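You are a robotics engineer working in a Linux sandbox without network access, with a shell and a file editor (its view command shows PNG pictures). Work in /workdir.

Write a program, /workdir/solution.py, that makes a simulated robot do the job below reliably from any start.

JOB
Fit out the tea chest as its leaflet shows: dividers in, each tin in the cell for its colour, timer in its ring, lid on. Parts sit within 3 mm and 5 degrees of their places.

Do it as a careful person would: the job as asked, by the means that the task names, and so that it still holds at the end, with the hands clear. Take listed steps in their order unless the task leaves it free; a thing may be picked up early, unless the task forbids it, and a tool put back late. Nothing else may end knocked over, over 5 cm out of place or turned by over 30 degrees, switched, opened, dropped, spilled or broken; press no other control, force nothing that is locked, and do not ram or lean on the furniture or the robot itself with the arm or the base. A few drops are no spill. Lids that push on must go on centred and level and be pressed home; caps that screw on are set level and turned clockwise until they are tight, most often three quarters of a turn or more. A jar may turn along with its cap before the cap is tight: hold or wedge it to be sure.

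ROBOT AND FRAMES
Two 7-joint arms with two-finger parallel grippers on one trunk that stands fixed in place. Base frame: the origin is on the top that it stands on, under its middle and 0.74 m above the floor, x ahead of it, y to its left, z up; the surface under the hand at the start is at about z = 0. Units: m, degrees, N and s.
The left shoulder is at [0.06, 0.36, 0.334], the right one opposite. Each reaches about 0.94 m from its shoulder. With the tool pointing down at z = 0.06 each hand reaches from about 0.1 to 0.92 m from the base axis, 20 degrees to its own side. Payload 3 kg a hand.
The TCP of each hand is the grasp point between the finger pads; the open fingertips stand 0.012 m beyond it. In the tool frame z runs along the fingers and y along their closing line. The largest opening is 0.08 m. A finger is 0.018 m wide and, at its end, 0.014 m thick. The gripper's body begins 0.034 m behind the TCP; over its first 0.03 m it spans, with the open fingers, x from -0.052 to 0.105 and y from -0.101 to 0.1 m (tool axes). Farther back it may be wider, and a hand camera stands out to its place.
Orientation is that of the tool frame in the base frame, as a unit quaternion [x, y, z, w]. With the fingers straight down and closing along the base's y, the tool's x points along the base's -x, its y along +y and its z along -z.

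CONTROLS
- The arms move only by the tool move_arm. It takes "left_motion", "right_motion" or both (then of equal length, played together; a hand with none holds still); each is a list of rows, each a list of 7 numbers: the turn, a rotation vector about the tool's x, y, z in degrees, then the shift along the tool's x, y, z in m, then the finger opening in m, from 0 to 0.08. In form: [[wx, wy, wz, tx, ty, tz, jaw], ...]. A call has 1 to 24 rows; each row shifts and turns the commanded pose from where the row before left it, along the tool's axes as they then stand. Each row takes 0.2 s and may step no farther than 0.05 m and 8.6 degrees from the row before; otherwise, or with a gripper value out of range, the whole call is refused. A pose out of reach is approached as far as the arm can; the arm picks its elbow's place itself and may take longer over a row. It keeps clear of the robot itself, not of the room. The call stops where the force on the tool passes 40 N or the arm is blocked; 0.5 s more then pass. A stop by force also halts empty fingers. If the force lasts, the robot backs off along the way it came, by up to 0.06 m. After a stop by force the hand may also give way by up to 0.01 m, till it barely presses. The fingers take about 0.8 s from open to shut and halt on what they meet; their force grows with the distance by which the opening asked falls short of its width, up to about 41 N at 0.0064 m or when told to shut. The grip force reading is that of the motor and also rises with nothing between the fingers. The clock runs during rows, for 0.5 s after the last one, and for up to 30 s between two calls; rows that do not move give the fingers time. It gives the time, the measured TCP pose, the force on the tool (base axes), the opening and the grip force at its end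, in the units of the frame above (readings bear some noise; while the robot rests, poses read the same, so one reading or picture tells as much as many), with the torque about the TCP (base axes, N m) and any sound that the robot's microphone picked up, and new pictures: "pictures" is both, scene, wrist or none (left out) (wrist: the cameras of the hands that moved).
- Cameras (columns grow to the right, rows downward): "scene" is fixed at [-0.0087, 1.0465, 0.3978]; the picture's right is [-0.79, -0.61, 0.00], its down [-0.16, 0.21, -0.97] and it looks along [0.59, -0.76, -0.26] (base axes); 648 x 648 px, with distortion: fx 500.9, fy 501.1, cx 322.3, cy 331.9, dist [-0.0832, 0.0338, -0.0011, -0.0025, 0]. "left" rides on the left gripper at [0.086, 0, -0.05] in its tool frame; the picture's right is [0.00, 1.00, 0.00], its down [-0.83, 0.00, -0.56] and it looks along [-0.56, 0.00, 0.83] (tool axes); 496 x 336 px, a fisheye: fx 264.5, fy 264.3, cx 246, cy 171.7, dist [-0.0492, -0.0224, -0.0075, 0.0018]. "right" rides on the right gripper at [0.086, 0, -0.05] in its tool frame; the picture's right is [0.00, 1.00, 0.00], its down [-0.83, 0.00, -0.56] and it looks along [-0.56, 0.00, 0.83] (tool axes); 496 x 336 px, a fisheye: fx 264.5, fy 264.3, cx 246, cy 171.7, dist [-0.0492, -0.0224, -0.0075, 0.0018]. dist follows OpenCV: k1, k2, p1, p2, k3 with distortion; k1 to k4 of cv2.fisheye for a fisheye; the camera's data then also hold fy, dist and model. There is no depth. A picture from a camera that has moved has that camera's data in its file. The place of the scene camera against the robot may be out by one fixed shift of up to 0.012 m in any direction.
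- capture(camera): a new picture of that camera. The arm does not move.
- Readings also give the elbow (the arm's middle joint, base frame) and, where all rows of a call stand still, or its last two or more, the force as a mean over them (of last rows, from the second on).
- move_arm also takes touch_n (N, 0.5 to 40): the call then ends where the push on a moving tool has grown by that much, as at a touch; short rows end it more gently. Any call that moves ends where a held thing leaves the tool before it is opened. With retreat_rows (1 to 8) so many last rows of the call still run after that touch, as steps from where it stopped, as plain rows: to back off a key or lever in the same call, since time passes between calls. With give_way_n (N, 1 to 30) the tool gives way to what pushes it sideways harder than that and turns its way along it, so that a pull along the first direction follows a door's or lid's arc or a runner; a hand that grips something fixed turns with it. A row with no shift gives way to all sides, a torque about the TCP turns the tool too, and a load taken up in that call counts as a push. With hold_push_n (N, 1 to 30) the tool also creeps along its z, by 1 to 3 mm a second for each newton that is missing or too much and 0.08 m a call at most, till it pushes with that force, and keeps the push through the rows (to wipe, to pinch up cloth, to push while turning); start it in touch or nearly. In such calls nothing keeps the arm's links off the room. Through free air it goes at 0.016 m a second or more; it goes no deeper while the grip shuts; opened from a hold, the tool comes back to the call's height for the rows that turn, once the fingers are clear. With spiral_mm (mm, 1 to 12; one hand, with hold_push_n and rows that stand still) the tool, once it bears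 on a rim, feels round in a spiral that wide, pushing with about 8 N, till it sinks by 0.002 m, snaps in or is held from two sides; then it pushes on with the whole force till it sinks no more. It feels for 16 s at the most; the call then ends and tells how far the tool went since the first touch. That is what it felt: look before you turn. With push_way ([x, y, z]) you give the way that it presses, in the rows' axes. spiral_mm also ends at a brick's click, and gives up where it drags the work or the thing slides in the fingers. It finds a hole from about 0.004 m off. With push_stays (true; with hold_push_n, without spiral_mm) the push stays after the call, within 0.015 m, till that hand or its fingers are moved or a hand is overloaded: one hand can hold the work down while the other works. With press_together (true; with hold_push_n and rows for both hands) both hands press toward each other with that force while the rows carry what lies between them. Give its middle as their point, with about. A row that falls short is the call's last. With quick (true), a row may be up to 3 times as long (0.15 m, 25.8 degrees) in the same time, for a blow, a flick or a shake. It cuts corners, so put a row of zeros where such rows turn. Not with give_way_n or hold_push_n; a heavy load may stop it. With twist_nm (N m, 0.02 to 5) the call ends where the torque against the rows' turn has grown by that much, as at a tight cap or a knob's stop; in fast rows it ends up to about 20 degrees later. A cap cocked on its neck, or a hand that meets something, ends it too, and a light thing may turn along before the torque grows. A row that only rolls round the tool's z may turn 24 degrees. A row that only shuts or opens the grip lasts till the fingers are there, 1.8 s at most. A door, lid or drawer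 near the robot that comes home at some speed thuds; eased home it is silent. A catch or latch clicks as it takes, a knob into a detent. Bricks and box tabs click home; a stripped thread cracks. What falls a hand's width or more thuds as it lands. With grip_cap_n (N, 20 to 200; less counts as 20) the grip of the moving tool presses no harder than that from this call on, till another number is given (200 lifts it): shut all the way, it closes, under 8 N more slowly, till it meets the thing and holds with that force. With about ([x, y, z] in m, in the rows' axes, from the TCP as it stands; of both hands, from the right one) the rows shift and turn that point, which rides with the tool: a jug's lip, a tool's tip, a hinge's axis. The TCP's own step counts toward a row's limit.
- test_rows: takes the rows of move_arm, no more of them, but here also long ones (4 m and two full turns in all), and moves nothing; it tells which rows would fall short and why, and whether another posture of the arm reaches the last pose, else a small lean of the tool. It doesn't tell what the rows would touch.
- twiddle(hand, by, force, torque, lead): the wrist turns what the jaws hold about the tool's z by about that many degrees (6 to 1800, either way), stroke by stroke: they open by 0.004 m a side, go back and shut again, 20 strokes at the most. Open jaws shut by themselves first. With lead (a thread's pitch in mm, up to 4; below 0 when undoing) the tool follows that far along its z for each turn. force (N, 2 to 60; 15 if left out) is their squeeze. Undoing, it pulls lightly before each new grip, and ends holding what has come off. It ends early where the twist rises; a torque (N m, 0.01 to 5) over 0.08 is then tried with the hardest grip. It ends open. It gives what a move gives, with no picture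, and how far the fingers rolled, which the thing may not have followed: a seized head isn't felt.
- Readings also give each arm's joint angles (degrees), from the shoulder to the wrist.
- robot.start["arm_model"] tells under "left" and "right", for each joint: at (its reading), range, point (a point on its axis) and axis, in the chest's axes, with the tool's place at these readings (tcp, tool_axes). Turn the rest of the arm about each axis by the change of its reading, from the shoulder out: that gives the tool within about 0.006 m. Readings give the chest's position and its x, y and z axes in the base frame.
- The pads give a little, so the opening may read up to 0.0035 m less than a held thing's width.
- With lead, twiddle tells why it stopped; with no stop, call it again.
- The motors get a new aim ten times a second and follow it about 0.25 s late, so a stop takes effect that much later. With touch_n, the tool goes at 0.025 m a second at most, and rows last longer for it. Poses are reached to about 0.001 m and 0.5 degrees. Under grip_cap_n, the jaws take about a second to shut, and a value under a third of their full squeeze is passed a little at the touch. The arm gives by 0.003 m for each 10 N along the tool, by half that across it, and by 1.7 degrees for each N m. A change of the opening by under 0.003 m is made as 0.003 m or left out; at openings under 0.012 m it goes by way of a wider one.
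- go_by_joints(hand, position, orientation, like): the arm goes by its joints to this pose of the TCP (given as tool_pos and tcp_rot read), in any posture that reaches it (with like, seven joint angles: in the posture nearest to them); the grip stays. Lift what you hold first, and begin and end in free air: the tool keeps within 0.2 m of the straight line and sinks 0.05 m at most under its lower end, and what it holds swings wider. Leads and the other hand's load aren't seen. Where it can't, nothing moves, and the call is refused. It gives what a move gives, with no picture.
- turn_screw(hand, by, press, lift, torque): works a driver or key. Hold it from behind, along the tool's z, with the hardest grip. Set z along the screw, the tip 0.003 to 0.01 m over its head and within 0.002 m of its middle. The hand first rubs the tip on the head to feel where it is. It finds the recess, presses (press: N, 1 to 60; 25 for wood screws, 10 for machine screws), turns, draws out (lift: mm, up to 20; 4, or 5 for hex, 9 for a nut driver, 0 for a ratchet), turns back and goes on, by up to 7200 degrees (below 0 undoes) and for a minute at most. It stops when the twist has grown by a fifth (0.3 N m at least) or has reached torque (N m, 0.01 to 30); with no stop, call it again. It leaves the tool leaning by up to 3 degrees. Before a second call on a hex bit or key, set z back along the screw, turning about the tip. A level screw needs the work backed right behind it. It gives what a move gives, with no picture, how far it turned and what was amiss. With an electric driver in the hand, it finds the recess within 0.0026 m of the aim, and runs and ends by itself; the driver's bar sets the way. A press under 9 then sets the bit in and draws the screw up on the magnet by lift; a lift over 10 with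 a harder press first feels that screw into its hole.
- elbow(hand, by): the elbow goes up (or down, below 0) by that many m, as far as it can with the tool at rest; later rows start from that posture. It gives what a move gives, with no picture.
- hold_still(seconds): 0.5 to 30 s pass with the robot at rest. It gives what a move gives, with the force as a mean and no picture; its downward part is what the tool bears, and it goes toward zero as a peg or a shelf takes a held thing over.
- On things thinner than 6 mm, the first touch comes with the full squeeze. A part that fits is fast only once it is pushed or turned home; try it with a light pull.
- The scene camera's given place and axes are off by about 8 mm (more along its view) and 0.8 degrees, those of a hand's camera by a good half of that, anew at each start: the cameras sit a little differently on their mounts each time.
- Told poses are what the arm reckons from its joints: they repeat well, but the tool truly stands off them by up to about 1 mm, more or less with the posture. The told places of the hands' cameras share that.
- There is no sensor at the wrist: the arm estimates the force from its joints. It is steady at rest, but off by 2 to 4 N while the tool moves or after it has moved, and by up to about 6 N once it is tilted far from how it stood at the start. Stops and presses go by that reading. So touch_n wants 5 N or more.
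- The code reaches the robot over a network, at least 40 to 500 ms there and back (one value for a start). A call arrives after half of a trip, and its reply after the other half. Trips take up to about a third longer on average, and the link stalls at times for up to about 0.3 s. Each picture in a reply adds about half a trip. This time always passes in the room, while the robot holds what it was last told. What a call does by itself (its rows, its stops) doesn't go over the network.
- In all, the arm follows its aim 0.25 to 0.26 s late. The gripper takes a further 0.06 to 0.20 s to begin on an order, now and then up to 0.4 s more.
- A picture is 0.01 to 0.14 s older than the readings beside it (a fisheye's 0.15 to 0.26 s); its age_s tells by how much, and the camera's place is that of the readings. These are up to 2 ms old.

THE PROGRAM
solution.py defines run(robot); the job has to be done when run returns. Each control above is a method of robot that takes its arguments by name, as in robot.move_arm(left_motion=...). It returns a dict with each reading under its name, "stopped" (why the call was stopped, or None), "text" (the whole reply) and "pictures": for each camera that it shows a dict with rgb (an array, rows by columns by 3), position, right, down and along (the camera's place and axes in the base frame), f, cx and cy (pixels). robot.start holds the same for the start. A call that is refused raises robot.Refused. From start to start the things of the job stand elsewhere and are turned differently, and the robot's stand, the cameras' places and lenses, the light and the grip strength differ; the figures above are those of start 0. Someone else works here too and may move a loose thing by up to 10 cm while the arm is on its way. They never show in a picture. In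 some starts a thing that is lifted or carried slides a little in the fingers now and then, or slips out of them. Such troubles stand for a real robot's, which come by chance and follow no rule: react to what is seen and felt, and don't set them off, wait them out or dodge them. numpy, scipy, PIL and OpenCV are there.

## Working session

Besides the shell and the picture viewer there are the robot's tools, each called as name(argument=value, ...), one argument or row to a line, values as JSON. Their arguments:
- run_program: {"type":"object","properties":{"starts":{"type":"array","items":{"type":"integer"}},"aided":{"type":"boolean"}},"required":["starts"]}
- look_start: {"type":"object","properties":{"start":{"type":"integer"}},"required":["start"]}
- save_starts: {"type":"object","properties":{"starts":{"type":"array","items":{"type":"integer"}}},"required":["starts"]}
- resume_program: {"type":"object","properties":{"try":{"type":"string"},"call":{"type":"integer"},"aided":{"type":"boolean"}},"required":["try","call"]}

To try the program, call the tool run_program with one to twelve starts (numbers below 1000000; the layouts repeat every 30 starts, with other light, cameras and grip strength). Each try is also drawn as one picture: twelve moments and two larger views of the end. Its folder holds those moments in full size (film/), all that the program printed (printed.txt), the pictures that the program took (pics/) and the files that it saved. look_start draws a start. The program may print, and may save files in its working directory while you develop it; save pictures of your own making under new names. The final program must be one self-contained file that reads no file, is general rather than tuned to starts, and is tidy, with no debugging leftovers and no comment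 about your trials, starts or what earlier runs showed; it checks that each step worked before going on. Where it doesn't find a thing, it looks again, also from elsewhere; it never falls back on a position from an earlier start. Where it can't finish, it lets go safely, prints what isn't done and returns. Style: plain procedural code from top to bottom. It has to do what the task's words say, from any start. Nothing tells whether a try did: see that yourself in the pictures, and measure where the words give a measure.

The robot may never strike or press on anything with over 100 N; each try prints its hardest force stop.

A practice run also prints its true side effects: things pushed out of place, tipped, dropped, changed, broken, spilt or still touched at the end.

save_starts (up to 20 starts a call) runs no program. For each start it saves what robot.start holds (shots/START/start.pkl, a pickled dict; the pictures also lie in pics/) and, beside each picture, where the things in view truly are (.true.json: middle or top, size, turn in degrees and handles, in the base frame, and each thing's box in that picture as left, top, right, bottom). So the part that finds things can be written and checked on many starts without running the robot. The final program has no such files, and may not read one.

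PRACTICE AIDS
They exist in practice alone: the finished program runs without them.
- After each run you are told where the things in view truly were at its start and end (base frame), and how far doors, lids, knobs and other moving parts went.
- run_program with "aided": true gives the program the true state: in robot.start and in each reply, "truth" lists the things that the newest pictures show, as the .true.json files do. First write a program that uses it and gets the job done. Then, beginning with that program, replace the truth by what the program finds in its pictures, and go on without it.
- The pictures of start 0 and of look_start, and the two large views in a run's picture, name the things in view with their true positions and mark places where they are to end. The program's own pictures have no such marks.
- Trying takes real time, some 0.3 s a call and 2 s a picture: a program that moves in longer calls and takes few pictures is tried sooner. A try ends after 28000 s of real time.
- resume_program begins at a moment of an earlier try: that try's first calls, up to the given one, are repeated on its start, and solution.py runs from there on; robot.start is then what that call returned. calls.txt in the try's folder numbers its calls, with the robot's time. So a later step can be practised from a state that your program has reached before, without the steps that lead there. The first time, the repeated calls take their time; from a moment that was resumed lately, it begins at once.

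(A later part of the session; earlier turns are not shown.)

```bash
cd /workdir && cat src/e_arms.py src/f_plan.py
```

```text
# -------------------------------------------------------------------- arms

FINGERS_DOWN = np.diag([-1.0, 1.0, -1.0, 1.0])
CAMERA_IN_TOOL = frame((0.086, 0, -0.05), 0, -34.2)


def hand_frame(position, yaw, pitch=0.0):
    """Fingers down; with a pitch the wrist leans toward the yaw and the camera, on the other side, rises."""
    return frame(position, yaw, pitch) @ FINGERS_DOWN


def viewpoint(target, distance, yaw, pitch):
    """The tool's pose that has the target in the middle of its picture."""
    return hand_frame(target, yaw, pitch) @ CAMERA_IN_TOOL @ frame((0, 0, -distance)) @ inv(CAMERA_IN_TOOL)


def shoulder(job, hand):
    return np.array(job['robot'].start['arm_model'][hand]['point'][0][:2])


def cramp(job, hand, pose):
    """By how much the wrist would be too near the shoulder for the elbow to stay up."""
    offset = apply(inv(pose), np.array([*shoulder(job, hand), job['robot'].start['chest position'][2]])) + (0, 0, 0.212)
    return max(0, 0.24 - np.hypot(offset[2], norm(offset[:2]) - 0.088))


def wrist_middle(job, hand, pose):
    """The yaw at which the last joint is in the middle of its range."""
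    x, y = apply(pose, np.array([0, 0, -0.2]))[:2] - shoulder(job, hand)
    return np.degrees(np.arctan2(y, x)) - 45 * SIDE[hand]


def hand_angles(job, hand, pose):
    """Yaw, pitch and roll, with the yaw counted the way that the wrist can turn."""
    yaw, pitch, roll = Rotation.from_matrix((pose @ FINGERS_DOWN)[:3, :3]).as_euler('ZYX', degrees=True)
    middle = wrist_middle(job, hand, pose)
    return np.array([(yaw - middle + 180) % 360 - 180 + middle, pitch, roll])


def divide(job, hand, path, step, turn):
    """The path's poses with others between, at most a step and a turn apart."""
    poses = [path[0]]
    for start, end in zip(path, path[1:]):
        first, last = hand_angles(job, hand, start), hand_angles(job, hand, end)
        count = int(max(norm(end[:3, 3] - start[:3, 3]) / step, norm(last - first) / turn)) + 1
        poses += [frame(start[:3, 3] + share * (end[:3, 3] - start[:3, 3]), *(first + share * (last - first))) @ FINGERS_DOWN
                  for share in np.arange(1, count + 1) / count]
    return poses


def rows_through(poses, jaw):
    steps = [untwist(inv(start) @ end) for start, end in zip(poses, poses[1:])]
    return [[*np.degrees(six[3:]).tolist(), *six[:3].tolist(), float(jaw)] for six in steps]


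def reachable(job, hand, path):
    for coarseness in 1.25 ** np.arange(20):
        poses = divide(job, hand, [tool_pose(job, hand), *path], 0.04 * coarseness, min(50, 12 * coarseness))
        if len(poses) <= 25:
            answer = job['robot'].test_rows(**{hand + '_motion': rows_through(poses, job['jaw'][hand])})
            return 'fall short' not in answer['text']
    return False


def order(job, control, **arguments):
    """Run one of the robot's controls and keep its readings; a part that has left the fingers is lost."""
    job['reading'] = control(**arguments)
    for name, thing in job['things'].items():
        if thing['on'] in HANDS and job['reading'][thing['on'] + '_gripper_width'] < 0.0015:
            lose(job, name)
            raise Setback(f'the {name} slipped out of the fingers')


def move(job, hand, path, step=0.04, **options):
    """Take the tool through the poses and let it come to rest. Tells whether it got there."""
    poses = divide(job, hand, [tool_pose(job, hand), *path, path[-1], path[-1]], step, 7.5)
    rows = rows_through(poses, job['jaw'][hand])
    for first in range(0, len(rows), 24):
        order(job, job['robot'].move_arm, **{hand + '_motion': rows[first:first + 24]}, **options)
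        distance, angle = apart(poses[min(first + 24, len(rows))], tool_pose(job, hand))
        if job['reading']['stopped'] or distance > 0.008 or angle > 4:
            return False
    return True


def rise(job, hand, height):
    return move(job, hand, [shifted(tool_pose(job, hand), z=height)], 0.008)


def settle(job, hand, target, points):
    """Bring the tool so near the target that these points, given in its frame, are hardly off sideways.

    The joints stick on small steps, so each correction is made on a short way up and down.
    """
    for _ in range(8):
        here = tool_pose(job, hand)
        if norm((apply(here, points) - apply(target, points))[:, :2], axis=1).max() < 0.0004:
            break
        aim = here @ twist(0.6 * untwist(inv(here) @ target))
        move(job, hand, [shifted(aim, z=0.003), aim], touch_n=8)


def set_jaw(job, hand, opening):
    """Drive the fingers and give the opening at which they came to rest."""
    job['jaw'][hand] = opening
    order(job, job['robot'].move_arm, **{hand + '_motion': [[0, 0, 0, 0, 0, 0, float(opening)]] * 3})
    return job['reading'][hand + '_gripper_width']


def gap(pose, solids, bodies, most=0.03):
    """The least distance between these solids and the bodies, each (pose, solids); below 0 where they overlap."""
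    middles, radii = np.array([part['middle'] for part in solids]), np.array([part['radius'] for part in solids])
    for other_pose, others in bodies:
        into_other = inv(other_pose) @ pose
        offsets = apply(into_other, middles)[:, None] - [other['middle'] for other in others]
        near = norm(offsets, axis=2) - radii[:, None] - [other['radius'] for other in others] < most
        for i, j in zip(*np.nonzero(near)):
            for across, first, second in ((into_other, solids[i], others[j]), (inv(into_other), others[j], solids[i])):
                heights = apply(across, first['wire']) @ second['planes'][:, :3].T + second['planes'][:, 3]
                most = min(most, heights.max(1).min())
    return most


def obstacles(job, hand, without=()):
    bodies = [(where(job, name), BULK[name]) for name in known(job) if job['things'][name]['on'] != hand and name not in without]
    return bodies + [(tool_pose(job, OTHER[hand]), hand_model(0.08))]
# ---------------------------------------------------------------- planning

EASY_POSTURE = [-45, -38, 0, 153, 0, 65, -45]


def load_of(job, hand):
    """What the hand holds, as a list of (pose in the tool's frame, solids)."""
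    return [(thing['pose'], BULK[name]) for name, thing in job['things'].items() if thing['on'] == hand]


def room(job, hand, poses, moving, without=(), most=0.01):
    """The least gap that the moving bodies, given in the tool's frame, keep along the tool's poses."""
    bodies = obstacles(job, hand, without)
    for pose, (own, solids) in itertools.product(poses, moving):
        most = gap(pose @ own, solids, bodies, most)
    return most


def lowest(pose, moving):
    return min(apply(pose @ own, part['corners'])[:, 2].min() for own, solids in moving for part in solids)


def route(job, hand, start, end, load, extra=0.0):
    """Up over the things, out from the arm's own base, across, in again and down."""
    tops = [apply(where(job, name), part['corners'])[:, 2].max() for name in known(job)
            if job['things'][name]['on'] not in HANDS and name != 'leaflet' for part in BULK[name]]
    level = max([0.083] + tops) + 0.017 + extra
    raised, drawn_out = [], []
    for pose in (start, end):
        raised.append(shifted(pose, z=max(0, level - lowest(pose, [(np.eye(4), hand_model(0.0))] + load))))
        radial = pose[:2, 3] - shoulder(job, hand)
        drawn_out.append(shifted(raised[-1], *radial * max(0, 0.3 / norm(radial) - 1)))
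    if apart(start, end)[0] < 0.12 and apart(start, end)[1] < 20:
        return [*raised, end]
    return [raised[0], *drawn_out, raised[1], end]


def clear_routes(job, hand, start, end, load, without=()):
    """Routes whose crossing part touches nothing, the lowest first."""
    moving = [(np.eye(4), hand_model(0.08))] + load
    for extra in (0.0, 0.06, 0.16):
        path = route(job, hand, start, end, load, extra)
        if room(job, hand, divide(job, hand, path[:-1], 0.03, 15), moving, without) > 0.008:
            yield path


def within_wrist(job, hand, pose):
    return abs(hand_angles(job, hand, pose)[0] - wrist_middle(job, hand, pose)) < 150


def travel(job, hand, end, step=0.04):
    """Go to a pose in free air by a route that is clear and within reach. Tells whether it got there."""
    if within_wrist(job, hand, end):
        for path in clear_routes(job, hand, tool_pose(job, hand), end, load_of(job, hand)):
            if reachable(job, hand, path):
                return move(job, hand, [path[0], *path[:-1], path[-2], end], step)
    return False


def park(job, hand):
    """Take a hand to its own side, and the arm back to a posture from which it reaches well."""
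    pose = hand_frame((0.30, 0.60 * SIDE[hand], 0.34), 0)
    if not load_of(job, hand):
        job['jaw'][hand] = 0.08
    there = apart(tool_pose(job, hand), pose)[0] < 0.02 or travel(job, hand, pose)
    if not there:
        rise(job, hand, max(0.0, 0.4 - tool_pose(job, hand)[2, 3]))
    if not there or np.abs(np.subtract(job['reading'][hand + '_joint angles'], EASY_POSTURE)).max() > 20:
        order(job, job['robot'].go_by_joints, hand=hand, position=pose[:3, 3].tolist(), like=EASY_POSTURE,
              orientation=Rotation.from_matrix(pose[:3, :3]).as_quat().tolist())


def grips(name):
    """Ways to hold a part, each (cost, tool's pose in the part's frame), and its width between the fingers."""
    if 'divider' in name:
        places = (40, 50, 60, 70, 78, 86) if 'long' in name else (27, 36, 45, 54)
        return [((along - places[0]) / 20 + abs(pitch - 25) / 10, frame(yaw=yaw) @ hand_frame((along * MM, 0, 0.048), 0, pitch))
                for along in places for pitch in (5, 15, 25, 32, 39, 46, 54, 62) for yaw in (0, 180)], 0.004
    if name == 'lid':
        return [(abs(abs(yaw) - 90) / 30 + rank, hand_frame((0, 0, 0.056), yaw, pitch))
                for rank, pitch in enumerate((10, 0, 25)) for yaw in range(-180, 180, 30)], 0.028
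    height, width = (0.072, 0.034) if name in TINS else (0.067, 0.026)
    return [(rank + abs(yaw % 90 - 45) / -90, hand_frame((0, 0, height), yaw, pitch))
            for rank, pitch in enumerate((10, 0, 25, 35, 45)) for yaw in range(-180, 180, 15)], width


def seats(name):
    """The poses in the chest's frame in which a part sits right."""
    yaws = (range(0, 360, 15) if name == 'timer' else (0, 90, 180, 270) if name in TINS
            else (90, 270) if 'short' in name else (0, 180))
    return [frame(np.array(STEPS[name]) * MM, yaw) for yaw in yaws]


def plan_setting(job, hand, name, grip, start, way_there=()):
    """The handiest seat for a part held by this grip, and how far above it the fingers must let go; or None."""
    def awkwardness(end):
        yaw = hand_angles(job, hand, end)[0]
        return abs(yaw - wrist_middle(job, hand, end)) + 0.5 * abs(yaw - hand_angles(job, hand, start)[0]) + 5000 * cramp(job, hand, shifted(end, z=0.09))

    hand_shape, load = [(np.eye(4), hand_model(grips(name)[1] + 0.008))], [(inv(grip), BULK[name])]
    ends = [(seat, where(job, 'chest') @ seat @ grip) for seat in seats(name)]
    ends = sorted((each for each in ends if within_wrist(job, hand, each[1])), key=lambda each: awkwardness(each[1]))
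    drops = (0.0,) if name in ('timer', 'lid') else (0.0, 0.006, 0.012, 0.02)
    free = ((seat, drop, shifted(end, z=drop)) for drop, (seat, end) in itertools.product(drops, ends)
            if room(job, hand, [shifted(end, z=drop + up) for up in (0, 0.015, 0.03)], hand_shape, [name]) > 0.0015)
    for seat, drop, end in itertools.islice(free, 2 if way_there else 4):
        if any(reachable(job, hand, [*way_there, *path]) for path in clear_routes(job, hand, start, end, load, [name])):
            return seat, drop
    return None


def plan_grasp(job, name):
    """The handiest grasp from which the part can also be carried and set in: hand, grip and opening."""
    pose, (ways, width) = where(job, name), grips(name)
    options = []
    for hand, (number, (cost, grip)) in itertools.product(HANDS, enumerate(ways)):
        if within_wrist(job, hand, pose @ grip):
            cost += abs(hand_angles(job, hand, pose @ grip)[0] - wrist_middle(job, hand, pose @ grip) - 45 * SIDE[hand]) / 120
            cost += 100 * cramp(job, hand, shifted(pose @ grip, z=0.1))
            cost += 8 * (SIDE[hand] * pose[1, 3] < 0) + 1.5 * job['tried'].count((name, hand, number))
            options += [(cost, hand, number, width + 0.018), (cost + 2, hand, number, width + 0.009)]
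    tested = set()
    for _, hand, number, opening in sorted(options):
        grip = ways[number][1]
        steps_down = [shifted(pose @ grip, z=up) for up in (0, 0.015, 0.03)]
        if (hand, number) in tested or room(job, hand, steps_down, [(np.eye(4), hand_model(opening))]) < 0.003:
            continue
        tested.add((hand, number))
        way_there = next(clear_routes(job, hand, tool_pose(job, hand), pose @ grip, []), None)
        if way_there and reachable(job, hand, way_there) and plan_setting(job, hand, name, grip, pose @ grip, way_there):
            job['tried'].append((name, hand, number))
            return hand, grip, opening
    raise Setback(f'there is no way to take hold of the {name}')
```

```bash
cd /workdir && cat src/g_look.py src/h_work.py
```

```text
# ----------------------------------------------------------------- looking

# Larger things come first, so that they account for their pixels before the smaller ones are sought.
SEARCH_ORDER = ['chest', 'leaflet', *TINS, 'lid', 'long divider', 'first short divider', 'second short divider', 'timer']


def look_over(job, hand, target, distance, swing=50):
    """Pictures of a place from three sides."""
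    park(job, OTHER[hand])
    x, y = target[:2] - shoulder(job, hand)
    facing, views = np.clip(np.degrees(np.arctan2(y, x)), -30, 30), []
    for yaw, pitches in ((facing - swing, (10, 22)), (facing, (56, 44)), (facing + swing, (10, 22))):
        if any(travel(job, hand, viewpoint(target, distance + back, yaw, pitch)) for back in (0.0, 0.06) for pitch in pitches):
            views.append(photograph(job, hand))
    return views


def look_for(job, name):
    """Seek a thing where it was last seen, then all over the table; a doubtful sighting gets a closer look."""
    places = [np.array([x, y, 0]) for x in (0.33, 0.52, 0.2) for y in (0.0, 0.35, -0.35)]
    lead = job['leads'].get(name)
    if lead is not None:
        places = [lead] + sorted(places, key=lambda place: norm(place - lead))
    for place in places:
        for distance in (0.32, 0.22):
            job['leads'].pop(name, None)
            hand = min(HANDS, key=lambda each: (bool(load_of(job, each)), norm(place[:2] - shoulder(job, each))))
            views = look_over(job, hand, place, distance)
            if views and search(job, views, name):
                return
            if name not in job['leads']:
                break
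            place = job['leads'][name]
    raise Setback(f'the {name} is not to be found')


def calibrate(job, hand):
    """Learn from the chest how a hand's camera sits on its mount."""
    views = look_over(job, hand, np.array([0.33, 0.04, 0]), 0.36)
    for name in ('chest', 'leaflet'):
        if name not in job['things'] and not search(job, views, name):
            look_for(job, name)
    views += look_over(job, hand, apply(where(job, 'chest'), np.array([0.02, 0, 0.03])), 0.22, 60)
    for view in views:
        view['sway'] = np.eye(4)
    job['slack'][hand] = spread(0.15, 0.015)
    _, share = fit(job, views, {'chest': spread((10, 10, 0.3), (0.05, 0.05, 5))}, (12, 8, 5, 3, 2), calibrate=True)['chest']
    if share < 0.68:
        job['mount'][hand], job['slack'][hand] = np.eye(4), spread(2, 0.3)
        lose(job, 'chest')
        raise Setback('the pictures of the chest do not agree')


def take_stock(job):
    """Set up each camera with a look at its own side, if that is still to do, and find whatever is missing."""
    for hand in HANDS:
        if hand not in job['ready']:
            calibrate(job, hand)
            job['ready'].append(hand)
            views = look_over(job, hand, np.array([0.33, 0.36 * SIDE[hand], 0]), 0.36)
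            for name in SEARCH_ORDER:
                if name not in job['things'] and (name in TINS) == (hand == 'left') and not search(job, views, name):
                    break
    for name in SEARCH_ORDER:
        if name not in job['things']:
            look_for(job, name)


def watch(job, hand, target):
    """A picture of the target from the other hand, which then withdraws."""
    watcher = OTHER[hand]
    for distance, yaw in itertools.product((0.26, 0.29, 0.33), (100, 115, 85)):
        pose = viewpoint(target, distance, yaw * SIDE[hand], -34)
        if room(job, watcher, [pose], [(np.eye(4), hand_model(0.08))], most=0.03) >= 0.025 and travel(job, watcher, pose):
            view = photograph(job, watcher)
            park(job, watcher)
            return [view]
    park(job, watcher)
    return []


def track_chest(job, views):
    if follow(job, views, 'chest', {'chest': STANDING}) < 0.52:
        lose(job, 'chest')
        raise Setback('the chest is not where it was')
# ----------------------------------------------------------------- working

def pick_up(job, name):
    for hand in HANDS:
        park(job, hand)
    hand, grip, opening = plan_grasp(job, name)
    job['jaw'][hand] = opening
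    planned = where(job, name)
    if not travel(job, hand, shifted(planned @ grip, z=0.06)):
        raise Setback(f'the hand did not get to the {name}')
    for height in (0.025, 0.0):
        share = follow(job, [photograph(job, hand)], name, {name: STANDING})
        if share < 0.5 or apart(planned, where(job, name))[0] > 0.008:
            lose(job, name)
            raise Setback(f'the {name} is not where it was')
        if not move(job, hand, [shifted(where(job, name) @ grip, z=height)], 0.005, touch_n=9):
            rise(job, hand, 0.03)
            lose(job, name)
            raise Setback(f'the hand did not get down to the {name}')
    if abs(set_jaw(job, hand, 0.0) - grips(name)[1]) > 0.003:
        set_jaw(job, hand, opening)
        rise(job, hand, 0.03)
        lose(job, name)
        raise Setback(f'the fingers missed the {name}')
    note(job, name, where(job, name), hand)
    rise(job, hand, 0.025)


def rims(name):
    """The heights over its seat at which a part passes a rim, each with the part's axes along which it fits closely there."""
    if 'divider' in name:
        return [(0.0513, (1,)), (0.044, (0,))] + [(0.025, (0, 1))] * ('short' in name)
    return [(0.0073, (0, 1))] if name == 'lid' else [(0.013 if name == 'timer' else 0.0513, ())]


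def line_up(job, hand, name, seat):
    """Carry a part over its seat, see how it sits in the fingers and where the chest stands, and line it up."""
    def over_seat(height, turn=0):
        return shifted(where(job, 'chest') @ seat @ frame(yaw=turn), z=height) @ inv(thing['pose'])

    thing, high, entry = job['things'][name], 0.1 - seat[2, 3], rims(name)[0][0]
    # A hand's own camera sees a divider edge on and the lid from above, so the other hand looks at these from the side.
    watched = 'divider' in name or name == 'lid'
    if not any(travel(job, hand, over_seat(high, turn), 0.03) for turn in ((-80, 80, -50, 50) if 'long' in name else (0,))):
        raise Setback(f'the {name} did not get over its seat')
    views = [photograph(job, hand)] + (watch(job, hand, where(job, name)[:3, 3]) if watched else [])
    track_chest(job, views)
    if follow(job, views, name, {name: HELD, 'chest': STANDING}) < 0.5:
        raise Setback(f'the {name} is not seen well in the fingers')
    if not (move(job, hand, [over_seat(high)], 0.02) and move(job, hand, [over_seat(entry + 0.012)], 0.005, touch_n=9)):
        raise Setback(f'the {name} did not get down to the chest')
    if name != 'lid':
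        views = [photograph(job, hand)]
        track_chest(job, views)
        if name in TINS and follow(job, views, name, {name: HELD}) < 0.5:
            raise Setback(f'the {name} is not seen well in the fingers')
    move(job, hand, [over_seat(entry + 0.004)], 0.003, touch_n=9)
    settle(job, hand, over_seat(entry + 0.004), apply(thing['pose'], BULK[name][0]['corners']))


def height_over(job, name, seat):
    return (where(job, name) - where(job, 'chest') @ seat)[2, 3]


def lower(job, hand, name, seat, drop, stroke):
    """Let a part down into its seat, rocking it to and fro at each close rim so that it finds the gap."""
    start, axes, height = tool_pose(job, hand), where(job, name)[:3, :3], height_over(job, name, seat)
    path = []
    for rim, ways in rims(name):
        for beat in range(33 if ways else 0):
            aside = stroke * np.sin(beat * np.pi / 4) * axes[:, ways[beat // 8 % len(ways)]]
            path.append(shifted(start, *aside[:2], rim + 0.001 - beat / 8 * MM - height))
    move(job, hand, path + [shifted(start, z=drop - height)], 0.003, touch_n=9)
    if name == 'lid':
        move(job, hand, [shifted(tool_pose(job, hand), z=-0.012)], 0.002, touch_n=25)
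    if height_over(job, name, seat) > (0.002 if name == 'lid' else drop + 0.005):
        move(job, hand, [shifted(start, z=0.01)], 0.005)
        raise Setback(f'the {name} did not go down')


def check(job, hand, name):
    """See that a part sits in its seat: by one look, or by three for the lid and when in doubt."""
    middle = apply(where(job, 'chest'), np.array([0.03, 0, 0.05]))
    if name != 'lid' and travel(job, hand, viewpoint(middle, 0.22, -40 * SIDE[hand], 18)):
        views = [photograph(job, hand)]
        if follow(job, views, 'chest', {'chest': STANDING}) >= 0.55 and sits(job, views, name):
            return
    views = look_over(job, hand, middle, 0.24)
    track_chest(job, views)
    if not sits(job, views, name):
        lose(job, name)
        raise Setback(f'the {name} does not sit in its seat')


def fit_in(job, name, attempt):
    """Take a step up from how things stand, and see it through."""
    take_stock(job)
    if job['things'][name]['on'] is None:
        pick_up(job, name)
    hand = job['things'][name]['on']
    if hand in HANDS:
        park(job, OTHER[hand])
        setting = plan_setting(job, hand, name, inv(job['things'][name]['pose']), tool_pose(job, hand))
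        if not setting:
            park(job, hand)
            raise Setback(f'there is no way to the seat of the {name}')
        seat, drop = setting
        line_up(job, hand, name, seat)
        lower(job, hand, name, seat, drop, min(0.0015 + 0.0005 * attempt, 0.003))
        note(job, name, where(job, 'chest') @ seat, 'chest')
        set_jaw(job, hand, grips(name)[1] + 0.008)
        rise(job, hand, 0.03)
    else:
        hand = 'left' if name in TINS else 'right'
        park(job, OTHER[hand])
    job['jaw'][hand] = 0.08
    check(job, hand, name)


def work(job):
    while job['to do']:
        for attempt in range(8):
            try:
                fit_in(job, job['to do'][0], attempt)
                break
            except (Setback, job['robot'].Refused) as setback:
                print(f"{job['to do'][0]}: {setback}")
        else:
            return
        job['to do'].pop(0)


def run(robot):
    job = {'robot': robot, 'reading': robot.start, 'to do': list(STEPS), 'things': {}, 'leads': {}, 'tried': [], 'ready': [],
           'jaw': dict.fromkeys(HANDS, 0.08), 'mount': dict.fromkeys(HANDS, np.eye(4)),
           'slack': dict.fromkeys(HANDS, spread(2, 0.3)), 'balance': {}}
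    for hand in HANDS:
        raised = shifted(tool_pose(job, hand), z=max(0, 0.35 - tool_pose(job, hand)[2, 3]))
        move(job, hand, [raised, hand_frame((0.38, raised[1, 3], 0.35), 0)])
        park(job, hand)
    work(job)
    for hand in HANDS:
        park(job, hand)
    print('Not done: ' + ', '.join(job['to do']) if job['to do'] else 'The chest is fitted out.')
```

```bash
cd /workdir && cat dev/hook_log.py dev/h_x.py dev/sub.py dev/sum.sh dev/tr.sh dev/build.sh dev/off.py dev/zoom.py; ls; ls runs 2>/dev/null | tail -30
```

```text
import pickle, time, copy, sys, builtins, traceback
DEV = {'truth': {}, 'log': [], 't0': time.time(), 'calls': 0, 'depth': 0, 'checks': {}, 'quiet': 0, 'notes': [], 'now': 0}
def fmt(T):
    e = Rotation.from_matrix(T[:3,:3]).as_euler('ZYX', degrees=True)
    return '(%.1f %.1f %.1f | %.1f %.1f %.1f)' % (*(T[:3,3]*1000), *e)
def say(*a):
    with open('trace.txt', 'a') as f: f.write('%3d %s' % (DEV['calls'], ' '*DEV['depth']) + ' '.join(str(x) for x in a) + '\n')
def print(*a):
    say('PRINT', *a); DEV['notes'].append(' '.join(a))
class Proxy:
    def __init__(s, r): s.r = r; s.start = r.start; s.Refused = r.Refused
    def __getattr__(s, k):
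        f = getattr(s.r, k)
        def g(**kw):
            try: r = f(**kw)
            finally: DEV['calls'] += 1
            if r.get('truth'): DEV['truth'] = r['truth']
            if k == 'test_rows':
                open('tests.txt', 'a').write('%d %s of %d: %s\n' % (DEV['calls'], list(kw)[0][:5], len(list(kw.values())[0]), r['text'][:260]))
            elif k != 'capture':
                extra = {q: r[q] for q in r if not any(w in q for w in ('tool_pos','tcp_rot','force','torque','gripper_','joint','elbow','chest ','time','text','pictures','truth','stopped','taken','head','so far'))}
                h = kw.get('hand') or ('left' if 'left_motion' in kw else 'right')
                if r.get('stopped') or extra:
                    say('!!', h, str(r.get('stopped')).split(':', 1)[-1].replace('the force on the tool changed by as much as was asked', 'TOUCH')[:60], str(extra or '')[:200], r.get(h+'_contact_force'), r.get(h+'_tool_pos'), r.get(h+'_gripper_width'))
                if k == 'go_by_joints': say('joints', h, 'took %.1f s' % (r['time'] - DEV['now']), r[h+'_joint angles'])
                DEV['now'] = r['time']
                DEV['log'].append(('call', DEV['calls'], h, r['time'], r[h+'_tool_pos'], r[h+'_tcp_rot'], r[h+'_contact_force'], r[h+'_torque'], r[h+'_gripper_width'], r[h+'_joint angles']))
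            return r
        return g
def slim(v):
    return {**{k: (np.clip(x + 0.5, 0, 255).astype(np.uint8) if k == 'rgb' else x) for k, x in v.items() if k not in ('hands', 'angles', 'odds')}, 'balanced': True}
_photograph = photograph
def photograph(job, hand):
    v = _photograph(job, hand); v['id'] = DEV['calls']; v['truth'] = DEV['truth']
    v['widths'] = {h: job['reading'][h+'_gripper_width'] for h in HANDS}
    DEV['log'].append(('view', slim(v), copy.deepcopy(job['things']), dict(job['mount'])))
    return v
def record(job, views, names):
    DEV['log'].append(('fit', [(v['id'], v['sway']) for v in views], copy.deepcopy(job['things']), dict(job['mount']), list(names)))
_fit = fit
def fit(job, views, freedom, reaches, calibrate=False):
    out = _fit(job, views, freedom, reaches, calibrate); DEV['fits'] = DEV.get('fits', 0) + 1
    if calibrate: record(job, views, freedom); say('calibrate', [v['id'] for v in views], '%d %.2f' % out['chest'], 'mount' + fmt(job['mount'][views[0]['hand']]))
    return out
_best_fit = best_fit
def best_fit(job, views, name, poses, freedom, *a, **k):
    before = job['things'][name]['pose']
    out = _best_fit(job, views, name, poses, freedom, *a, **k); T = job['things'][name]
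    if not DEV['quiet'] and (out or len(poses) == 1):
        record(job, views, freedom); say('fit' if len(poses) == 1 else 'REFIT', [v['id'] for v in views], name, '%.2f' % out, 'd' + fmt(inv(before) @ T['pose']))
    DEV['share'] = out or DEV.get('share', 0)
    return out
def wrap(name, show=lambda *a: '', quiet=0):
    f = globals()[name]
    def g(job, *a, **k):
        DEV['quiet'] += quiet
        try: out = f(job, *a, **k)
        finally: DEV['quiet'] -= quiet
        t = show(job, out, *a)
        if t: say(name, t)
        return out
    globals()[name] = g
def held(job, hand):
    n = [n for n, t in job['things'].items() if t['on'] == hand]
    return fmt(inv(where(job, 'chest')) @ where(job, n[0])) if n and 'chest' in job['things'] else ''
def show_search(job, out, views, name):
    record(job, views, [name])
    return '%s %s %.2f %s' % ([v['id'] for v in views], name, DEV.pop('share', 0), fmt(where(job, name)) if out else 'NO')
wrap('search', show_search, 1)
wrap('plan_grasp', lambda job, out, name: '%s cramp %.0f s%.0f %s open %.3f' % (out[0], 1000*cramp(job, out[0], shifted(where(job, name) @ out[1], z=0.1)), abs(out[1][0,3])*1000, hand_angles(job, out[0], where(job, name) @ out[1]).round(0), out[2]))
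wrap('travel', lambda job, out, hand, end, *a: '' if out else 'FAILED %s %s' % (hand, fmt(end)))
wrap('move', lambda job, out, hand, path, *a: '' if out else 'short %s by %s %s' % (hand, fmt(inv(path[-1]) @ tool_pose(job, hand)), held(job, hand)))
wrap('settle', lambda job, out, hand, *a: held(job, hand))
wrap('lower', lambda job, out, hand, *a: '%s F %s' % (held(job, hand), job['reading'][hand+'_contact_force']))
wrap('agreement', lambda job, out, view, name: '[%d] %s fill %.2f spill %.2f' % (view['id'], name, *out))
wrap('set_jaw', lambda job, out, hand, o: '' if o else '%.4f' % out)
def checkpoint(job):
    DEV['checks'][DEV['calls']] = copy.deepcopy({**{k: v for k, v in job.items() if k not in ('robot', 'reading')}, 'start': {'arm_model': job['robot'].start['arm_model']}})
_fit_in = fit_in
def fit_in(job, name, attempt):
    DEV['depth'] = 0; checkpoint(job); say('>', name, attempt, 't=%.0f real %.0f' % (job['reading']['time'], time.time()-DEV['t0'])); DEV['depth'] = 1
    return _fit_in(job, name, attempt)
for _n in ('pick_up', 'line_up', 'lower', 'check'):
    def _g(job, *a, _f=globals()[_n], _n=_n):
        checkpoint(job); say('-', _n); return _f(job, *a)
    globals()[_n] = _g
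def resumed(robot, folder, call):
    job = pickle.load(open('/workdir/runs/%s/checks.pkl' % folder, 'rb'))[call]
    DEV['calls'] = call; robot.start = {**robot.start, **job.pop('start')}
    return {**job, 'robot': robot, 'reading': robot.start}
_run = run
def run(robot):
    try: globals().get('dev_run', _run)(Proxy(robot))
    except Exception: say(traceback.format_exc()); DEV['notes'].append('CRASH')
    say('end t=%.0f real %.0f' % (DEV['now'], time.time()-DEV['t0'])); pickle.dump(DEV['log'], open('log.pkl', 'wb')); pickle.dump(DEV['checks'], open('checks.pkl', 'wb'))
    builtins.print(len(DEV['notes']) - 1, 'setbacks;', DEV['notes'][-1:])
def dev_run(robot):
    job = resumed(robot, '015_start42', CALL)
    global reachable
    def reachable(job, hand, path, f=reachable):
        out = f(job, hand, path); say(hand, len(path), out, hand_angles(job, hand, path[4]).round(), hand_angles(job, hand, path[-1]).round(), fmt(path[-1])); return out
    plan_grasp(job, 'long divider')
def sub(path, old, new):
    path='/workdir/src/'+path; s=open(path).read(); assert s.count(old)==1,(path,old,s.count(old)); open(path,'w').write(s.replace(old,new))
def swap(path, start, end, new):
    path='/workdir/src/'+path; s=open(path).read(); a=s.index(start); b=s.index(end,a+1) if end else len(s); open(path,'w').write(s[:a]+new+s[b:])
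#!/bin/bash
# sum.sh run_number : setbacks and odd events of each start
for d in $(ls -d /workdir/runs/$1_start* | sort -V); do echo "== $(basename $d) $(grep ' end t=' $d/trace.txt | cut -c1-40)"; grep -E "PRINT|Trace|Error|out of reach|blocked|passed" $d/trace.txt | grep -v "fitted out" | cut -c1-${W:-110} | awk '{k=$0; sub(/^ *[0-9]+ +/,"",k); if(k!=p) print; p=k}' | head -${N:-6}; done
#!/bin/bash
# tr.sh run_dir from_pattern to_pattern
sed -n "/${2:-.}/,/${3:-^zzz}/p" /workdir/runs/$1/trace.txt | sed 's/the force on the tool changed by as much as was ask[a-z]*/TOUCH/; s/-0\.0 /0 /g; s/ 0\.0 / 0 /g' | cut -c1-${W:-150}
#!/bin/bash
# build.sh [hook files...]
cd /workdir; rm -f solution.py
for f in src/[a-z]_*.py; do cat $f >> solution.py; printf '\n\n' >> solution.py; done
for f in "$@"; do cat $f >> solution.py; printf '\n\n' >> solution.py; done
python - <<'P'
s=open('/workdir/solution.py').read().rstrip('\n')+'\n'; open('/workdir/solution.py','w').write(s); compile(s,'solution.py','exec'); print(s.count('\n'),'lines')
P
"""offline helpers: load solution modules (no hooks) and logs"""
import pickle, glob, sys, copy, time
import numpy as np
src=''.join(open(f).read()+'\n\n' for f in sorted(glob.glob('/workdir/src/[a-z]_*.py')))
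exec(compile(src,'SRC','exec'),globals())
open('/tmp/SRC.py','w').write(src)
def fmt(T):
    e = Rotation.from_matrix(T[:3,:3]).as_euler('ZYX', degrees=True)
    return '(%.1f %.1f %.1f | %.1f %.1f %.1f)' % (*(T[:3,3]*1000), *e)
def load(run):
    return pickle.load(open('/workdir/runs/%s/log.pkl'%run,'rb'))
def fat(v,job=None):
    v=dict(v); v['rgb']=v['rgb'].astype(np.float32); v['angles']=np.linspace(0,1.3,600)
    v['hands']={h:hand_model(v['widths'][h]) for h in HANDS}
    if job is not None:
        if v.get('balanced'): job['balance'][v['hand']]=np.float32([1,1,1])
        develop(job,v)
    return v
def views_of(log):
    return {e[1]['id']:e for e in log if e[0]=='view'}
def job_at(log, vid, after=False):
    e=views_of(log)[vid]; things,mount=e[2],e[3]; v=fat(e[1])
    if after:
        for f in log:
            if f[0]=='fit' and vid in [i for i,_ in f[1]]:
                things,mount=f[2],f[3]; v['sway']=dict(f[1])[vid]; break
    job={'leads':{},'things':copy.deepcopy(things),'mount':dict(mount),'balance':{},'slack':dict.fromkeys(HANDS,spread(0.15,0.015))}
    if not v.get('balanced'):
        first=[e[1] for e in log if e[0]=='view' and e[1]['hand']==v['hand']][0]; fat(first,job)
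    sway=v['sway']; v=fat(e[1],job); v['sway']=sway
    return job, v
def overlay(job,v,names=None,scale=2,gain=1.0,crop=None):
    im=np.clip(v['rgb'][...,::-1]*gain,0,255).astype(np.uint8); im=cv2.resize(im,None,fx=scale,fy=scale,interpolation=cv2.INTER_CUBIC)
    for k,n in enumerate(names if names is not None else job['things']):
        try: e=outline(job,v,n)
        except Exception as x: print(n,x); continue
        if not len(e['pixels']): continue
        o,st=measure(v,e,2); good=(np.abs(o)<0.8)&(st>0.1)
        for p,g in zip(e['pixels'],good): cv2.circle(im,tuple(np.round((p+0.5)*scale-0.5).astype(int).tolist()),1,[(255,255,0),(0,255,0),(0,255,255),(255,255,255)][k%4] if g else (255,0,255),-1 if scale>1.6 else 1)
    if crop:
        c=(project(v,(inv(camera_pose(job,v))@where(job,names[0],v)@[0,0,0.035,1])[:3])*scale).astype(int)
        im=cv2.getRectSubPix(im,(crop,crop),(float(c[0]),float(c[1])))
    im=np.ascontiguousarray(im[::-1,::-1]); cv2.putText(im,str(v.get('id','')),(5,15),0,0.5,(0,255,255),1)
    return im
def grid(ims,out,cols=2):
    ims=list(ims)
    while len(ims)%cols: ims.append(ims[0]*0)
    cv2.imwrite(out,np.vstack([np.hstack(ims[i:i+cols]) for i in range(0,len(ims),cols)]))
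if __name__=='__main__':
    # off.py run:id[,names] ...
    ims=[]; logs={}
    for a in sys.argv[1:]:
        run,rest=a.split(':'); vid,*names=rest.split(',')
        log=logs.setdefault(run,None) or load(run); logs[run]=log
        job,v=job_at(log,int(vid),True)
        ims.append(overlay(job,v,[n.replace('_',' ') for n in names],1.3))
    grid(ims,'/workdir/v/o.png',2)
from off import *
# zoom.py scale crop cols run:id,name ...
ims=[]; logs={}
for a in sys.argv[4:]:
    run,rest=a.split(':'); vid,*names=rest.split(','); names=[n.replace('_',' ') for n in names]
    if run not in logs: logs[run]=load(run)
    log=logs[run]; job,v=job_at(log,int(vid))
    for f in log:
        if f[0]=='fit' and int(vid) in [i for i,_ in f[1]] and names[0] in f[4] and names[0] in f[2]:
            job['things'],job['mount']=f[2],f[3]; v['sway']=dict(f[1])[int(vid)]
    ims.append(overlay(job,v,names,float(sys.argv[1]),crop=int(sys.argv[2])))
grid(ims,'/workdir/v/o.png',int(sys.argv[3]))
dev
pics
runs
shots
solution.py
src
start0
v
009_start25
010_start10
011_start0
011_start1
011_start12
011_start15
011_start18
011_start21
011_start25
011_start28
011_start3
011_start4
011_start5
011_start9
012_start10
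013_start0
013_start25
014_start0
015_start25
015_start31
015_start32
015_start33
015_start34
015_start35
015_start36
015_start37
015_start38
015_start39
015_start42
015_start51
```

```bash
cd /workdir && sed -i 's/CALL/73/' dev/h_x.py && dev/build.sh dev/hook_log.py dev/h_x.py && dev/tr.sh 015_start42 | head -50
```

```text
1233 lines
  8 joints right took 1.5 s [-44.1, -38.4, -0.8, 153.2, -0.5, 65.2, -44.5]
  8 > long divider 0 t=15 real 16
 17  search [11, 14, 17] chest 0.84 (334.3 178.4 6.0 | -80.7 -0.1 -0.3)
 17  search [11, 14, 17] leaflet 0.66 (578.8 144.0 2.4 | -90.6 0.1 -0.0)
 26  calibrate [11, 14, 17, 20, 23, 26] 2217 0.77 mount(-1.5 6.1 6.9 | 0.5 -0.2 0.1)
 35  search [29, 32, 35] red tin 0.93 (426.7 516.3 3.8 | 11.0 0.3 -0.7)
 35  search [29, 32, 35] green tin 0.95 (334.1 497.4 4.4 | 11.5 0.7 -0.4)
 35  search [29, 32, 35] blue tin 0.98 (445.4 422.9 4.0 | 11.7 0.6 0.5)
 35  search [29, 32, 35] yellow tin 0.84 (206.3 504.0 8.5 | 41.9 5.2 2.6)
 35  search [29, 32, 35] black tin 0.99 (353.2 403.8 4.7 | 100.2 -0.5 0.3)
 35  search [29, 32, 35] orange tin 0.85 (261.5 385.0 4.6 | 11.4 -0.1 0.1)
 38  joints left took 1.8 s [-44.4, -38.6, -0.5, 153.3, -0.4, 65.1, -44.4]
 45  travel FAILED right (445.8 106.8 334.3 | -150.0 -56.0 180.0)
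 57  travel FAILED right (410.8 195.1 237.7 | -150.0 -56.0 180.0)
 63  calibrate [42, 48, 51, 54, 60, 63] 2120 0.82 mount(3.5 4.5 -0.1 | -0.5 0.8 -0.4)
 73  search [67, 70, 73] lid 0.87 (412.1 -151.9 4.5 | 101.9 -0.3 -0.5)
 73  search [67, 70, 73] long divider 0.92 (212.0 -202.9 3.1 | 101.6 0 0.2)
 73  search [67, 70, 73] first short divider 0.95 (301.8 -141.4 3.3 | 101.7 0 -0.1)
 73  search [67, 70, 73] second short divider 0.92 (252.4 -151.2 3.2 | 101.7 0 0.1)
 73  search [67, 70, 73] timer 0.65 (324.7 -299.2 3.4 | 0 0 -0.0)
 73  - pick_up
241  PRINT long divider: there is no way to take hold of the long divider
241 > long divider 1 t=156 real 382
241  - pick_up
407  PRINT long divider: there is no way to take hold of the long divider
407 > long divider 2 t=156 real 521
407  - pick_up
573  PRINT long divider: there is no way to take hold of the long divider
573 > long divider 3 t=156 real 658
573  - pick_up
739  PRINT long divider: there is no way to take hold of the long divider
739 > long divider 4 t=156 real 789
739  - pick_up
905  PRINT long divider: there is no way to take hold of the long divider
905 > long divider 5 t=156 real 912
905  - pick_up
1071  PRINT long divider: there is no way to take hold of the long divider
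1071 > long divider 6 t=156 real 1030
1071  - pick_up
1237  PRINT long divider: there is no way to take hold of the long divider
1237 > long divider 7 t=156 real 1136
1237  - pick_up
1403  PRINT long divider: there is no way to take hold of the long divider
1403  PRINT Not done: long divider, first short divider, second short divider, red tin, green tin, blue tin, yellow tin, black tin, orange tin, timer,
1403  end t=156 real 1256
```

resume_program(
  try="015_start42",
  call=73,
  aided=true,
)

```text
start 42: the program ran to its end; ended at 198 s after 203 calls; force stops 0; side effects: none; picture: runs/016_start42/film.png
truly, at the start (base frame, m): tea chest middle [0.341, 0.15, 0.031], turned -81.0 degrees; long divider middle [0.212, -0.203, 0.029], turned -78.0 degrees; short divider middle [0.253, -0.152, 0.029], turned 12.0 degrees; short divider middle [0.302, -0.142, 0.029], turned 12.0 degrees; red tea tin middle [0.426, 0.518, 0.041], turned -78.0 degrees; green tea tin middle [0.334, 0.498, 0.041], turned -78.0 degrees; blue tea tin middle [0.446, 0.424, 0.041], turned -78.0 degrees; yellow tea tin middle [0.209, 0.505, 0.045], turned -136.0 degrees; black tea tin middle [0.354, 0.405, 0.041], turned -78.0 degrees; orange tea tin middle [0.262, 0.385, 0.041], turned -78.0 degrees; sand timer middle [0.325, -0.299, 0.039], turned 19.0 degrees; tea chest lid middle [0.412, -0.152, 0.034], turned -78.0 degrees; tea chest leaflet middle [0.58, 0.135, 0.133], turned -90.0 degrees; parts tray middle [0.345, 0.465, 0.007], turned -78.0 degrees; filter hopper middle [0.93, 0.14, 0.313], turned 40.0 degrees; water filter jug middle [0.946, 0.154, 0.225], turned 40.0 degrees
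truly, at the end (base frame, m): tea chest middle [0.341, 0.15, 0.031], turned -81.0 degrees; long divider middle [0.212, -0.203, 0.029], turned -78.0 degrees; short divider middle [0.253, -0.152, 0.029], turned 12.0 degrees; short divider middle [0.302, -0.142, 0.029], turned 12.0 degrees; red tea tin middle [0.426, 0.518, 0.041], turned -78.0 degrees; green tea tin middle [0.334, 0.498, 0.041], turned -78.0 degrees; blue tea tin middle [0.446, 0.424, 0.041], turned -78.0 degrees; yellow tea tin middle [0.209, 0.505, 0.045], turned -136.0 degrees; black tea tin middle [0.354, 0.405, 0.041], turned -78.0 degrees; orange tea tin middle [0.262, 0.385, 0.041], turned -78.0 degrees; sand timer middle [0.325, -0.299, 0.039], turned 19.0 degrees; tea chest lid middle [0.412, -0.152, 0.034], turned -78.0 degrees; parts tray middle [0.345, 0.465, 0.007], turned -78.0 degrees
0 setbacks; ['CRASH']
```

```bash
cd /workdir && grep -v '^ *File\|^ *\^' runs/016_start42/trace.txt | cut -c1-140 | awk 'NR%3==1' | head -50; cut -c1-260 runs/016_start42/tests.txt | awk '{$1=""; print}' | cut -c1-200 | sort | uniq -c | sort -rn | head -20
```

```text
 74 right 5 True [102.  25.   0.] [102.  25.   0.] (202.1 -153.9 51.1 | -78.3 -25.0 179.8)
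 77 right 10 False [102.  25.   0.] [100.  25.   0.] (328.8 223.4 59.9 | -80.3 -25.1 179.8)
 80 right 10 False [102.  25.   0.] [100.  25.   0.] (328.8 223.4 65.9 | -80.3 -25.1 179.8)
 83 right 10 False [102.  32.   0.] [100.  32.   0.] (330.5 213.6 59.9 | -80.3 -32.1 179.7)
 86 right 10 False [102.  32.   0.] [100.  32.   0.] (330.5 213.6 65.9 | -80.3 -32.1 179.7)
 89 right 10 False [102.  25.   0.] [100.  25.   0.] (330.5 213.6 59.9 | -80.3 -25.1 179.8)
 92 right 10 False [102.  25.   0.] [100.  25.   0.] (330.5 213.6 65.9 | -80.3 -25.1 179.8)
 95 right 5 True [102.  25.   0.] [102.  25.   0.] (200.0 -144.1 51.1 | -78.3 -25.0 179.8)
 98 right 10 False [102.  25.   0.] [100.  25.   0.] (327.1 233.3 59.9 | -80.3 -25.1 179.8)
101 right 10 False [102.  25.   0.] [100.  25.   0.] (327.1 233.3 65.9 | -80.3 -25.1 179.8)
104 right 10 False [102.  32.   0.] [100.  32.   0.] (328.8 223.4 59.9 | -80.3 -32.1 179.7)
107 right 10 False [102.  32.   0.] [100.  32.   0.] (328.8 223.4 65.9 | -80.3 -32.1 179.7)
110 right 10 False [102.  25.   0.] [100.  25.   0.] (325.5 243.2 59.9 | -80.3 -25.1 179.8)
113 right 10 False [102.  25.   0.] [100.  25.   0.] (325.5 243.2 65.9 | -80.3 -25.1 179.8)
116 right 5 True [102.  32.   0.] [102.  32.   0.] (200.0 -144.1 51.1 | -78.2 -32.0 179.8)
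119 right 10 False [102.  32.   0.] [100.  32.   0.] (327.1 233.3 59.9 | -80.3 -32.1 179.7)
122 right 10 False [102.  32.   0.] [100.  32.   0.] (327.1 233.3 65.9 | -80.3 -32.1 179.7)
125 right 10 False [102.  39.   0.] [100.  39.   0.] (328.8 223.4 59.9 | -80.2 -39.1 179.7)
128 right 10 False [102.  39.   0.] [100.  39.   0.] (328.8 223.4 65.9 | -80.2 -39.1 179.7)
131 right 10 False [102.  25.   0.] [100.  25.   0.] (324.1 251.0 71.9 | -80.3 -25.1 179.8)
134 right 10 False [102.  25.   0.] [100.  25.   0.] (324.1 251.0 79.9 | -80.3 -25.1 179.8)
137 right 5 True [102.  32.   0.] [102.  32.   0.] (198.0 -134.3 51.1 | -78.2 -32.0 179.8)
140 right 10 False [102.  32.   0.] [100.  32.   0.] (325.5 243.2 59.9 | -80.3 -32.1 179.7)
143 right 10 False [102.  32.   0.] [100.  32.   0.] (325.5 243.2 65.9 | -80.3 -32.1 179.7)
146 right 10 False [102.  39.   0.] [100.  39.   0.] (327.1 233.3 59.9 | -80.2 -39.1 179.7)
149 right 10 False [102.  39.   0.] [100.  39.   0.] (327.1 233.3 65.9 | -80.2 -39.1 179.7)
152 right 5 True [102.  32.   0.] [102.  32.   0.] (196.4 -126.5 51.1 | -78.2 -32.0 179.8)
155 right 10 False [102.  32.   0.] [100.  32.   0.] (324.1 251.0 71.9 | -80.3 -32.1 179.7)
158 right 10 False [102.  32.   0.] [100.  32.   0.] (324.1 251.0 79.9 | -80.3 -32.1 179.7)
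161 right 10 False [102.  39.   0.] [100.  39.   0.] (325.5 243.2 65.9 | -80.2 -39.1 179.7)
164 right 10 False [102.  39.   0.] [100.  39.   0.] (325.5 243.2 71.9 | -80.2 -39.1 179.7)
167 right 5 True [102.  39.   0.] [102.  39.   0.] (196.4 -126.5 51.1 | -78.2 -39.0 179.7)
170 right 10 False [102.  39.   0.] [100.  39.   0.] (324.1 251.0 71.9 | -80.2 -39.1 179.7)
173 right 10 False [102.  39.   0.] [100.  39.   0.] (324.1 251.0 79.9 | -80.2 -39.1 179.7)
176 right 10 False [102.  46.   0.] [100.  46.   0.] (325.5 243.2 65.9 | -80.2 -46.1 179.7)
179 right 10 False [102.  46.   0.] [100.  46.   0.] (325.5 243.2 71.9 | -80.2 -46.1 179.7)
182 right 10 False [102.  39.   0.] [100.  39.   0.] (322.8 258.9 79.8 | -80.2 -39.1 179.7)
185 right 5 True [102.  46.   0.] [102.  46.   0.] (196.4 -126.5 51.1 | -78.1 -46.0 179.7)
188 right 10 False [102.  46.   0.] [100.  46.   0.] (324.1 251.0 79.9 | -80.2 -46.1 179.7)
191 right 5 False [102.  15.   0.] [102.  15.   0.] (200.0 -144.1 51.1 | -78.3 -15.0 179.8)
194 right 10 False [102.  54.   0.] [100.  54.   0.] (325.5 243.2 65.9 | -80.1 -54.1 179.6)
197 right 5 True [102.  46.   0.] [102.  46.   0.] (194.8 -118.7 51.1 | -78.1 -46.0 179.7)
200 right 5 True [102.  54.   0.] [102.  54.   0.] (196.4 -126.5 51.1 | -78.1 -54.0 179.7)
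203 right 5 False [102.  15.   0.] [102.  15.   0.] (204.1 -163.7 51.1 | -78.3 -15.0 179.8)
206 right 5 True [102.  62.   0.] [102.  62.   0.] (198.0 -134.3 51.1 | -78.0 -62.0 179.6)
209 right 5 True [102.  62.   0.] [102.  62.   0.] (196.4 -126.5 51.1 | -78.0 -62.0 179.6)
212 right 5 True [102.  62.   0.] [102.  62.   0.] (194.8 -118.7 51.1 | -78.0 -62.0 179.6)
215 right 5 False [102.   5.   0.] [102.   5.   0.] (196.4 -126.5 51.1 | -78.3 -5.0 179.8)
218 right 5 False [102.   5.   0.] [102.   5.   0.] (202.1 -153.9 51.1 | -78.3 -5.0 179.8)
221 left 5 False [-78.  15.  -0.] [-78.  15.  -0.] (222.2 -251.9 51.1 | 101.6 -15.0 -179.8)
     19  right of 20: every row is in reach
      7  right of 19: every row is in reach
      4  right of 23: right hand would fall short: row 20 (row 20: the arm would meet the other arm; short by 0.07 m and 0.0 degrees; another posture of the arm reaches the last pose)
      4  right of 21: right hand would fall short: row 19 (row 19: the arm would meet the other arm; short by 0.018 m and 0.0 degrees; another posture of the arm reaches the last pose)
      4  right of 21: right hand would fall short: row 19 (row 19: the arm would meet the other arm; short by 0.01 m and 0.0 degrees; another posture of the arm reaches the last pose)
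      3  right of 20: right hand would fall short: row 16, 17, 18, 19, 20 (row 16: joint 4 at its end (1 is at the shoulder); short by 0.008 m and 0.0 degrees; no clear posture reaches the last pose from here
      3  left_ of 23: left hand would fall short: row 8, 9, 10, 11, 12, 13, 14, 15, 16, 17, 18, 19, 20, 21, 22, 23 (row 8: the arm would meet the robot's body; short by 0.025 m and 8.0 degrees; another postur
      3  left_ of 23: left hand would fall short: row 8, 9, 10, 11, 12, 13, 14, 15, 16, 17, 18, 19, 20, 21, 22, 23 (row 8: the arm would meet the robot's body; short by 0.013 m and 5.0 degrees; another postur
      2  right of 24: right hand would fall short: row 20, 23, 24 (row 20: the arm would meet the other arm; short by 0.056 m and 0.0 degrees; another posture of the arm reaches the last pose)
      2  right of 24: right hand would fall short: row 20, 23, 24 (row 20: the arm would meet the other arm; short by 0.048 m and 0.0 degrees; another posture of the arm reaches the last pose)
      2  right of 24: right hand would fall short: row 20, 21, 22, 23, 24 (row 20: the arm would meet the other arm; short by 0.068 m and 0.0 degrees; another posture of the arm reaches the last pose)
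      2  right of 24: right hand would fall short: row 20 (row 20: the arm would meet the other arm; short by 0.057 m and 0.0 degrees; another posture of the arm reaches the last pose)
      2  right of 24: right hand would fall short: row 20 (row 20: the arm would meet the other arm; short by 0.048 m and 0.0 degrees; another posture of the arm reaches the last pose)
      2  right of 24: right hand would fall short: row 20 (row 20: the arm would meet the other arm; short by 0.043 m and 0.0 degrees; another posture of the arm reaches the last pose)
      2  right of 24: right hand would fall short: row 20 (row 20: the arm would meet the other arm; short by 0.035 m and 0.0 degrees; another posture of the arm reaches the last pose)
      2  right of 24: right hand would fall short: row 20 (row 20: the arm would meet the other arm; short by 0.024 m and 0.0 degrees; another posture of the arm reaches the last pose)
      2  right of 24: right hand would fall short: row 20 (row 20: the arm would meet the other arm; short by 0.022 m and 0.0 degrees; another posture of the arm reaches the last pose)
      2  right of 24: right hand would fall short: row 19, 20, 21, 22, 23, 24 (row 19: the arm would meet the other arm; short by 0.012 m and 0.0 degrees; no clear posture reaches the last pose from here; it 
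      2  right of 23: right hand would fall short: row 20 (row 20: the arm would meet the other arm; short by 0.046 m and 0.0 degrees; another posture of the arm reaches the last pose)
      2  right of 23: right hand would fall short: row 20 (row 20: the arm would meet the other arm; short by 0.043 m and 0.0 degrees; another posture of the arm reaches the last pose)
```

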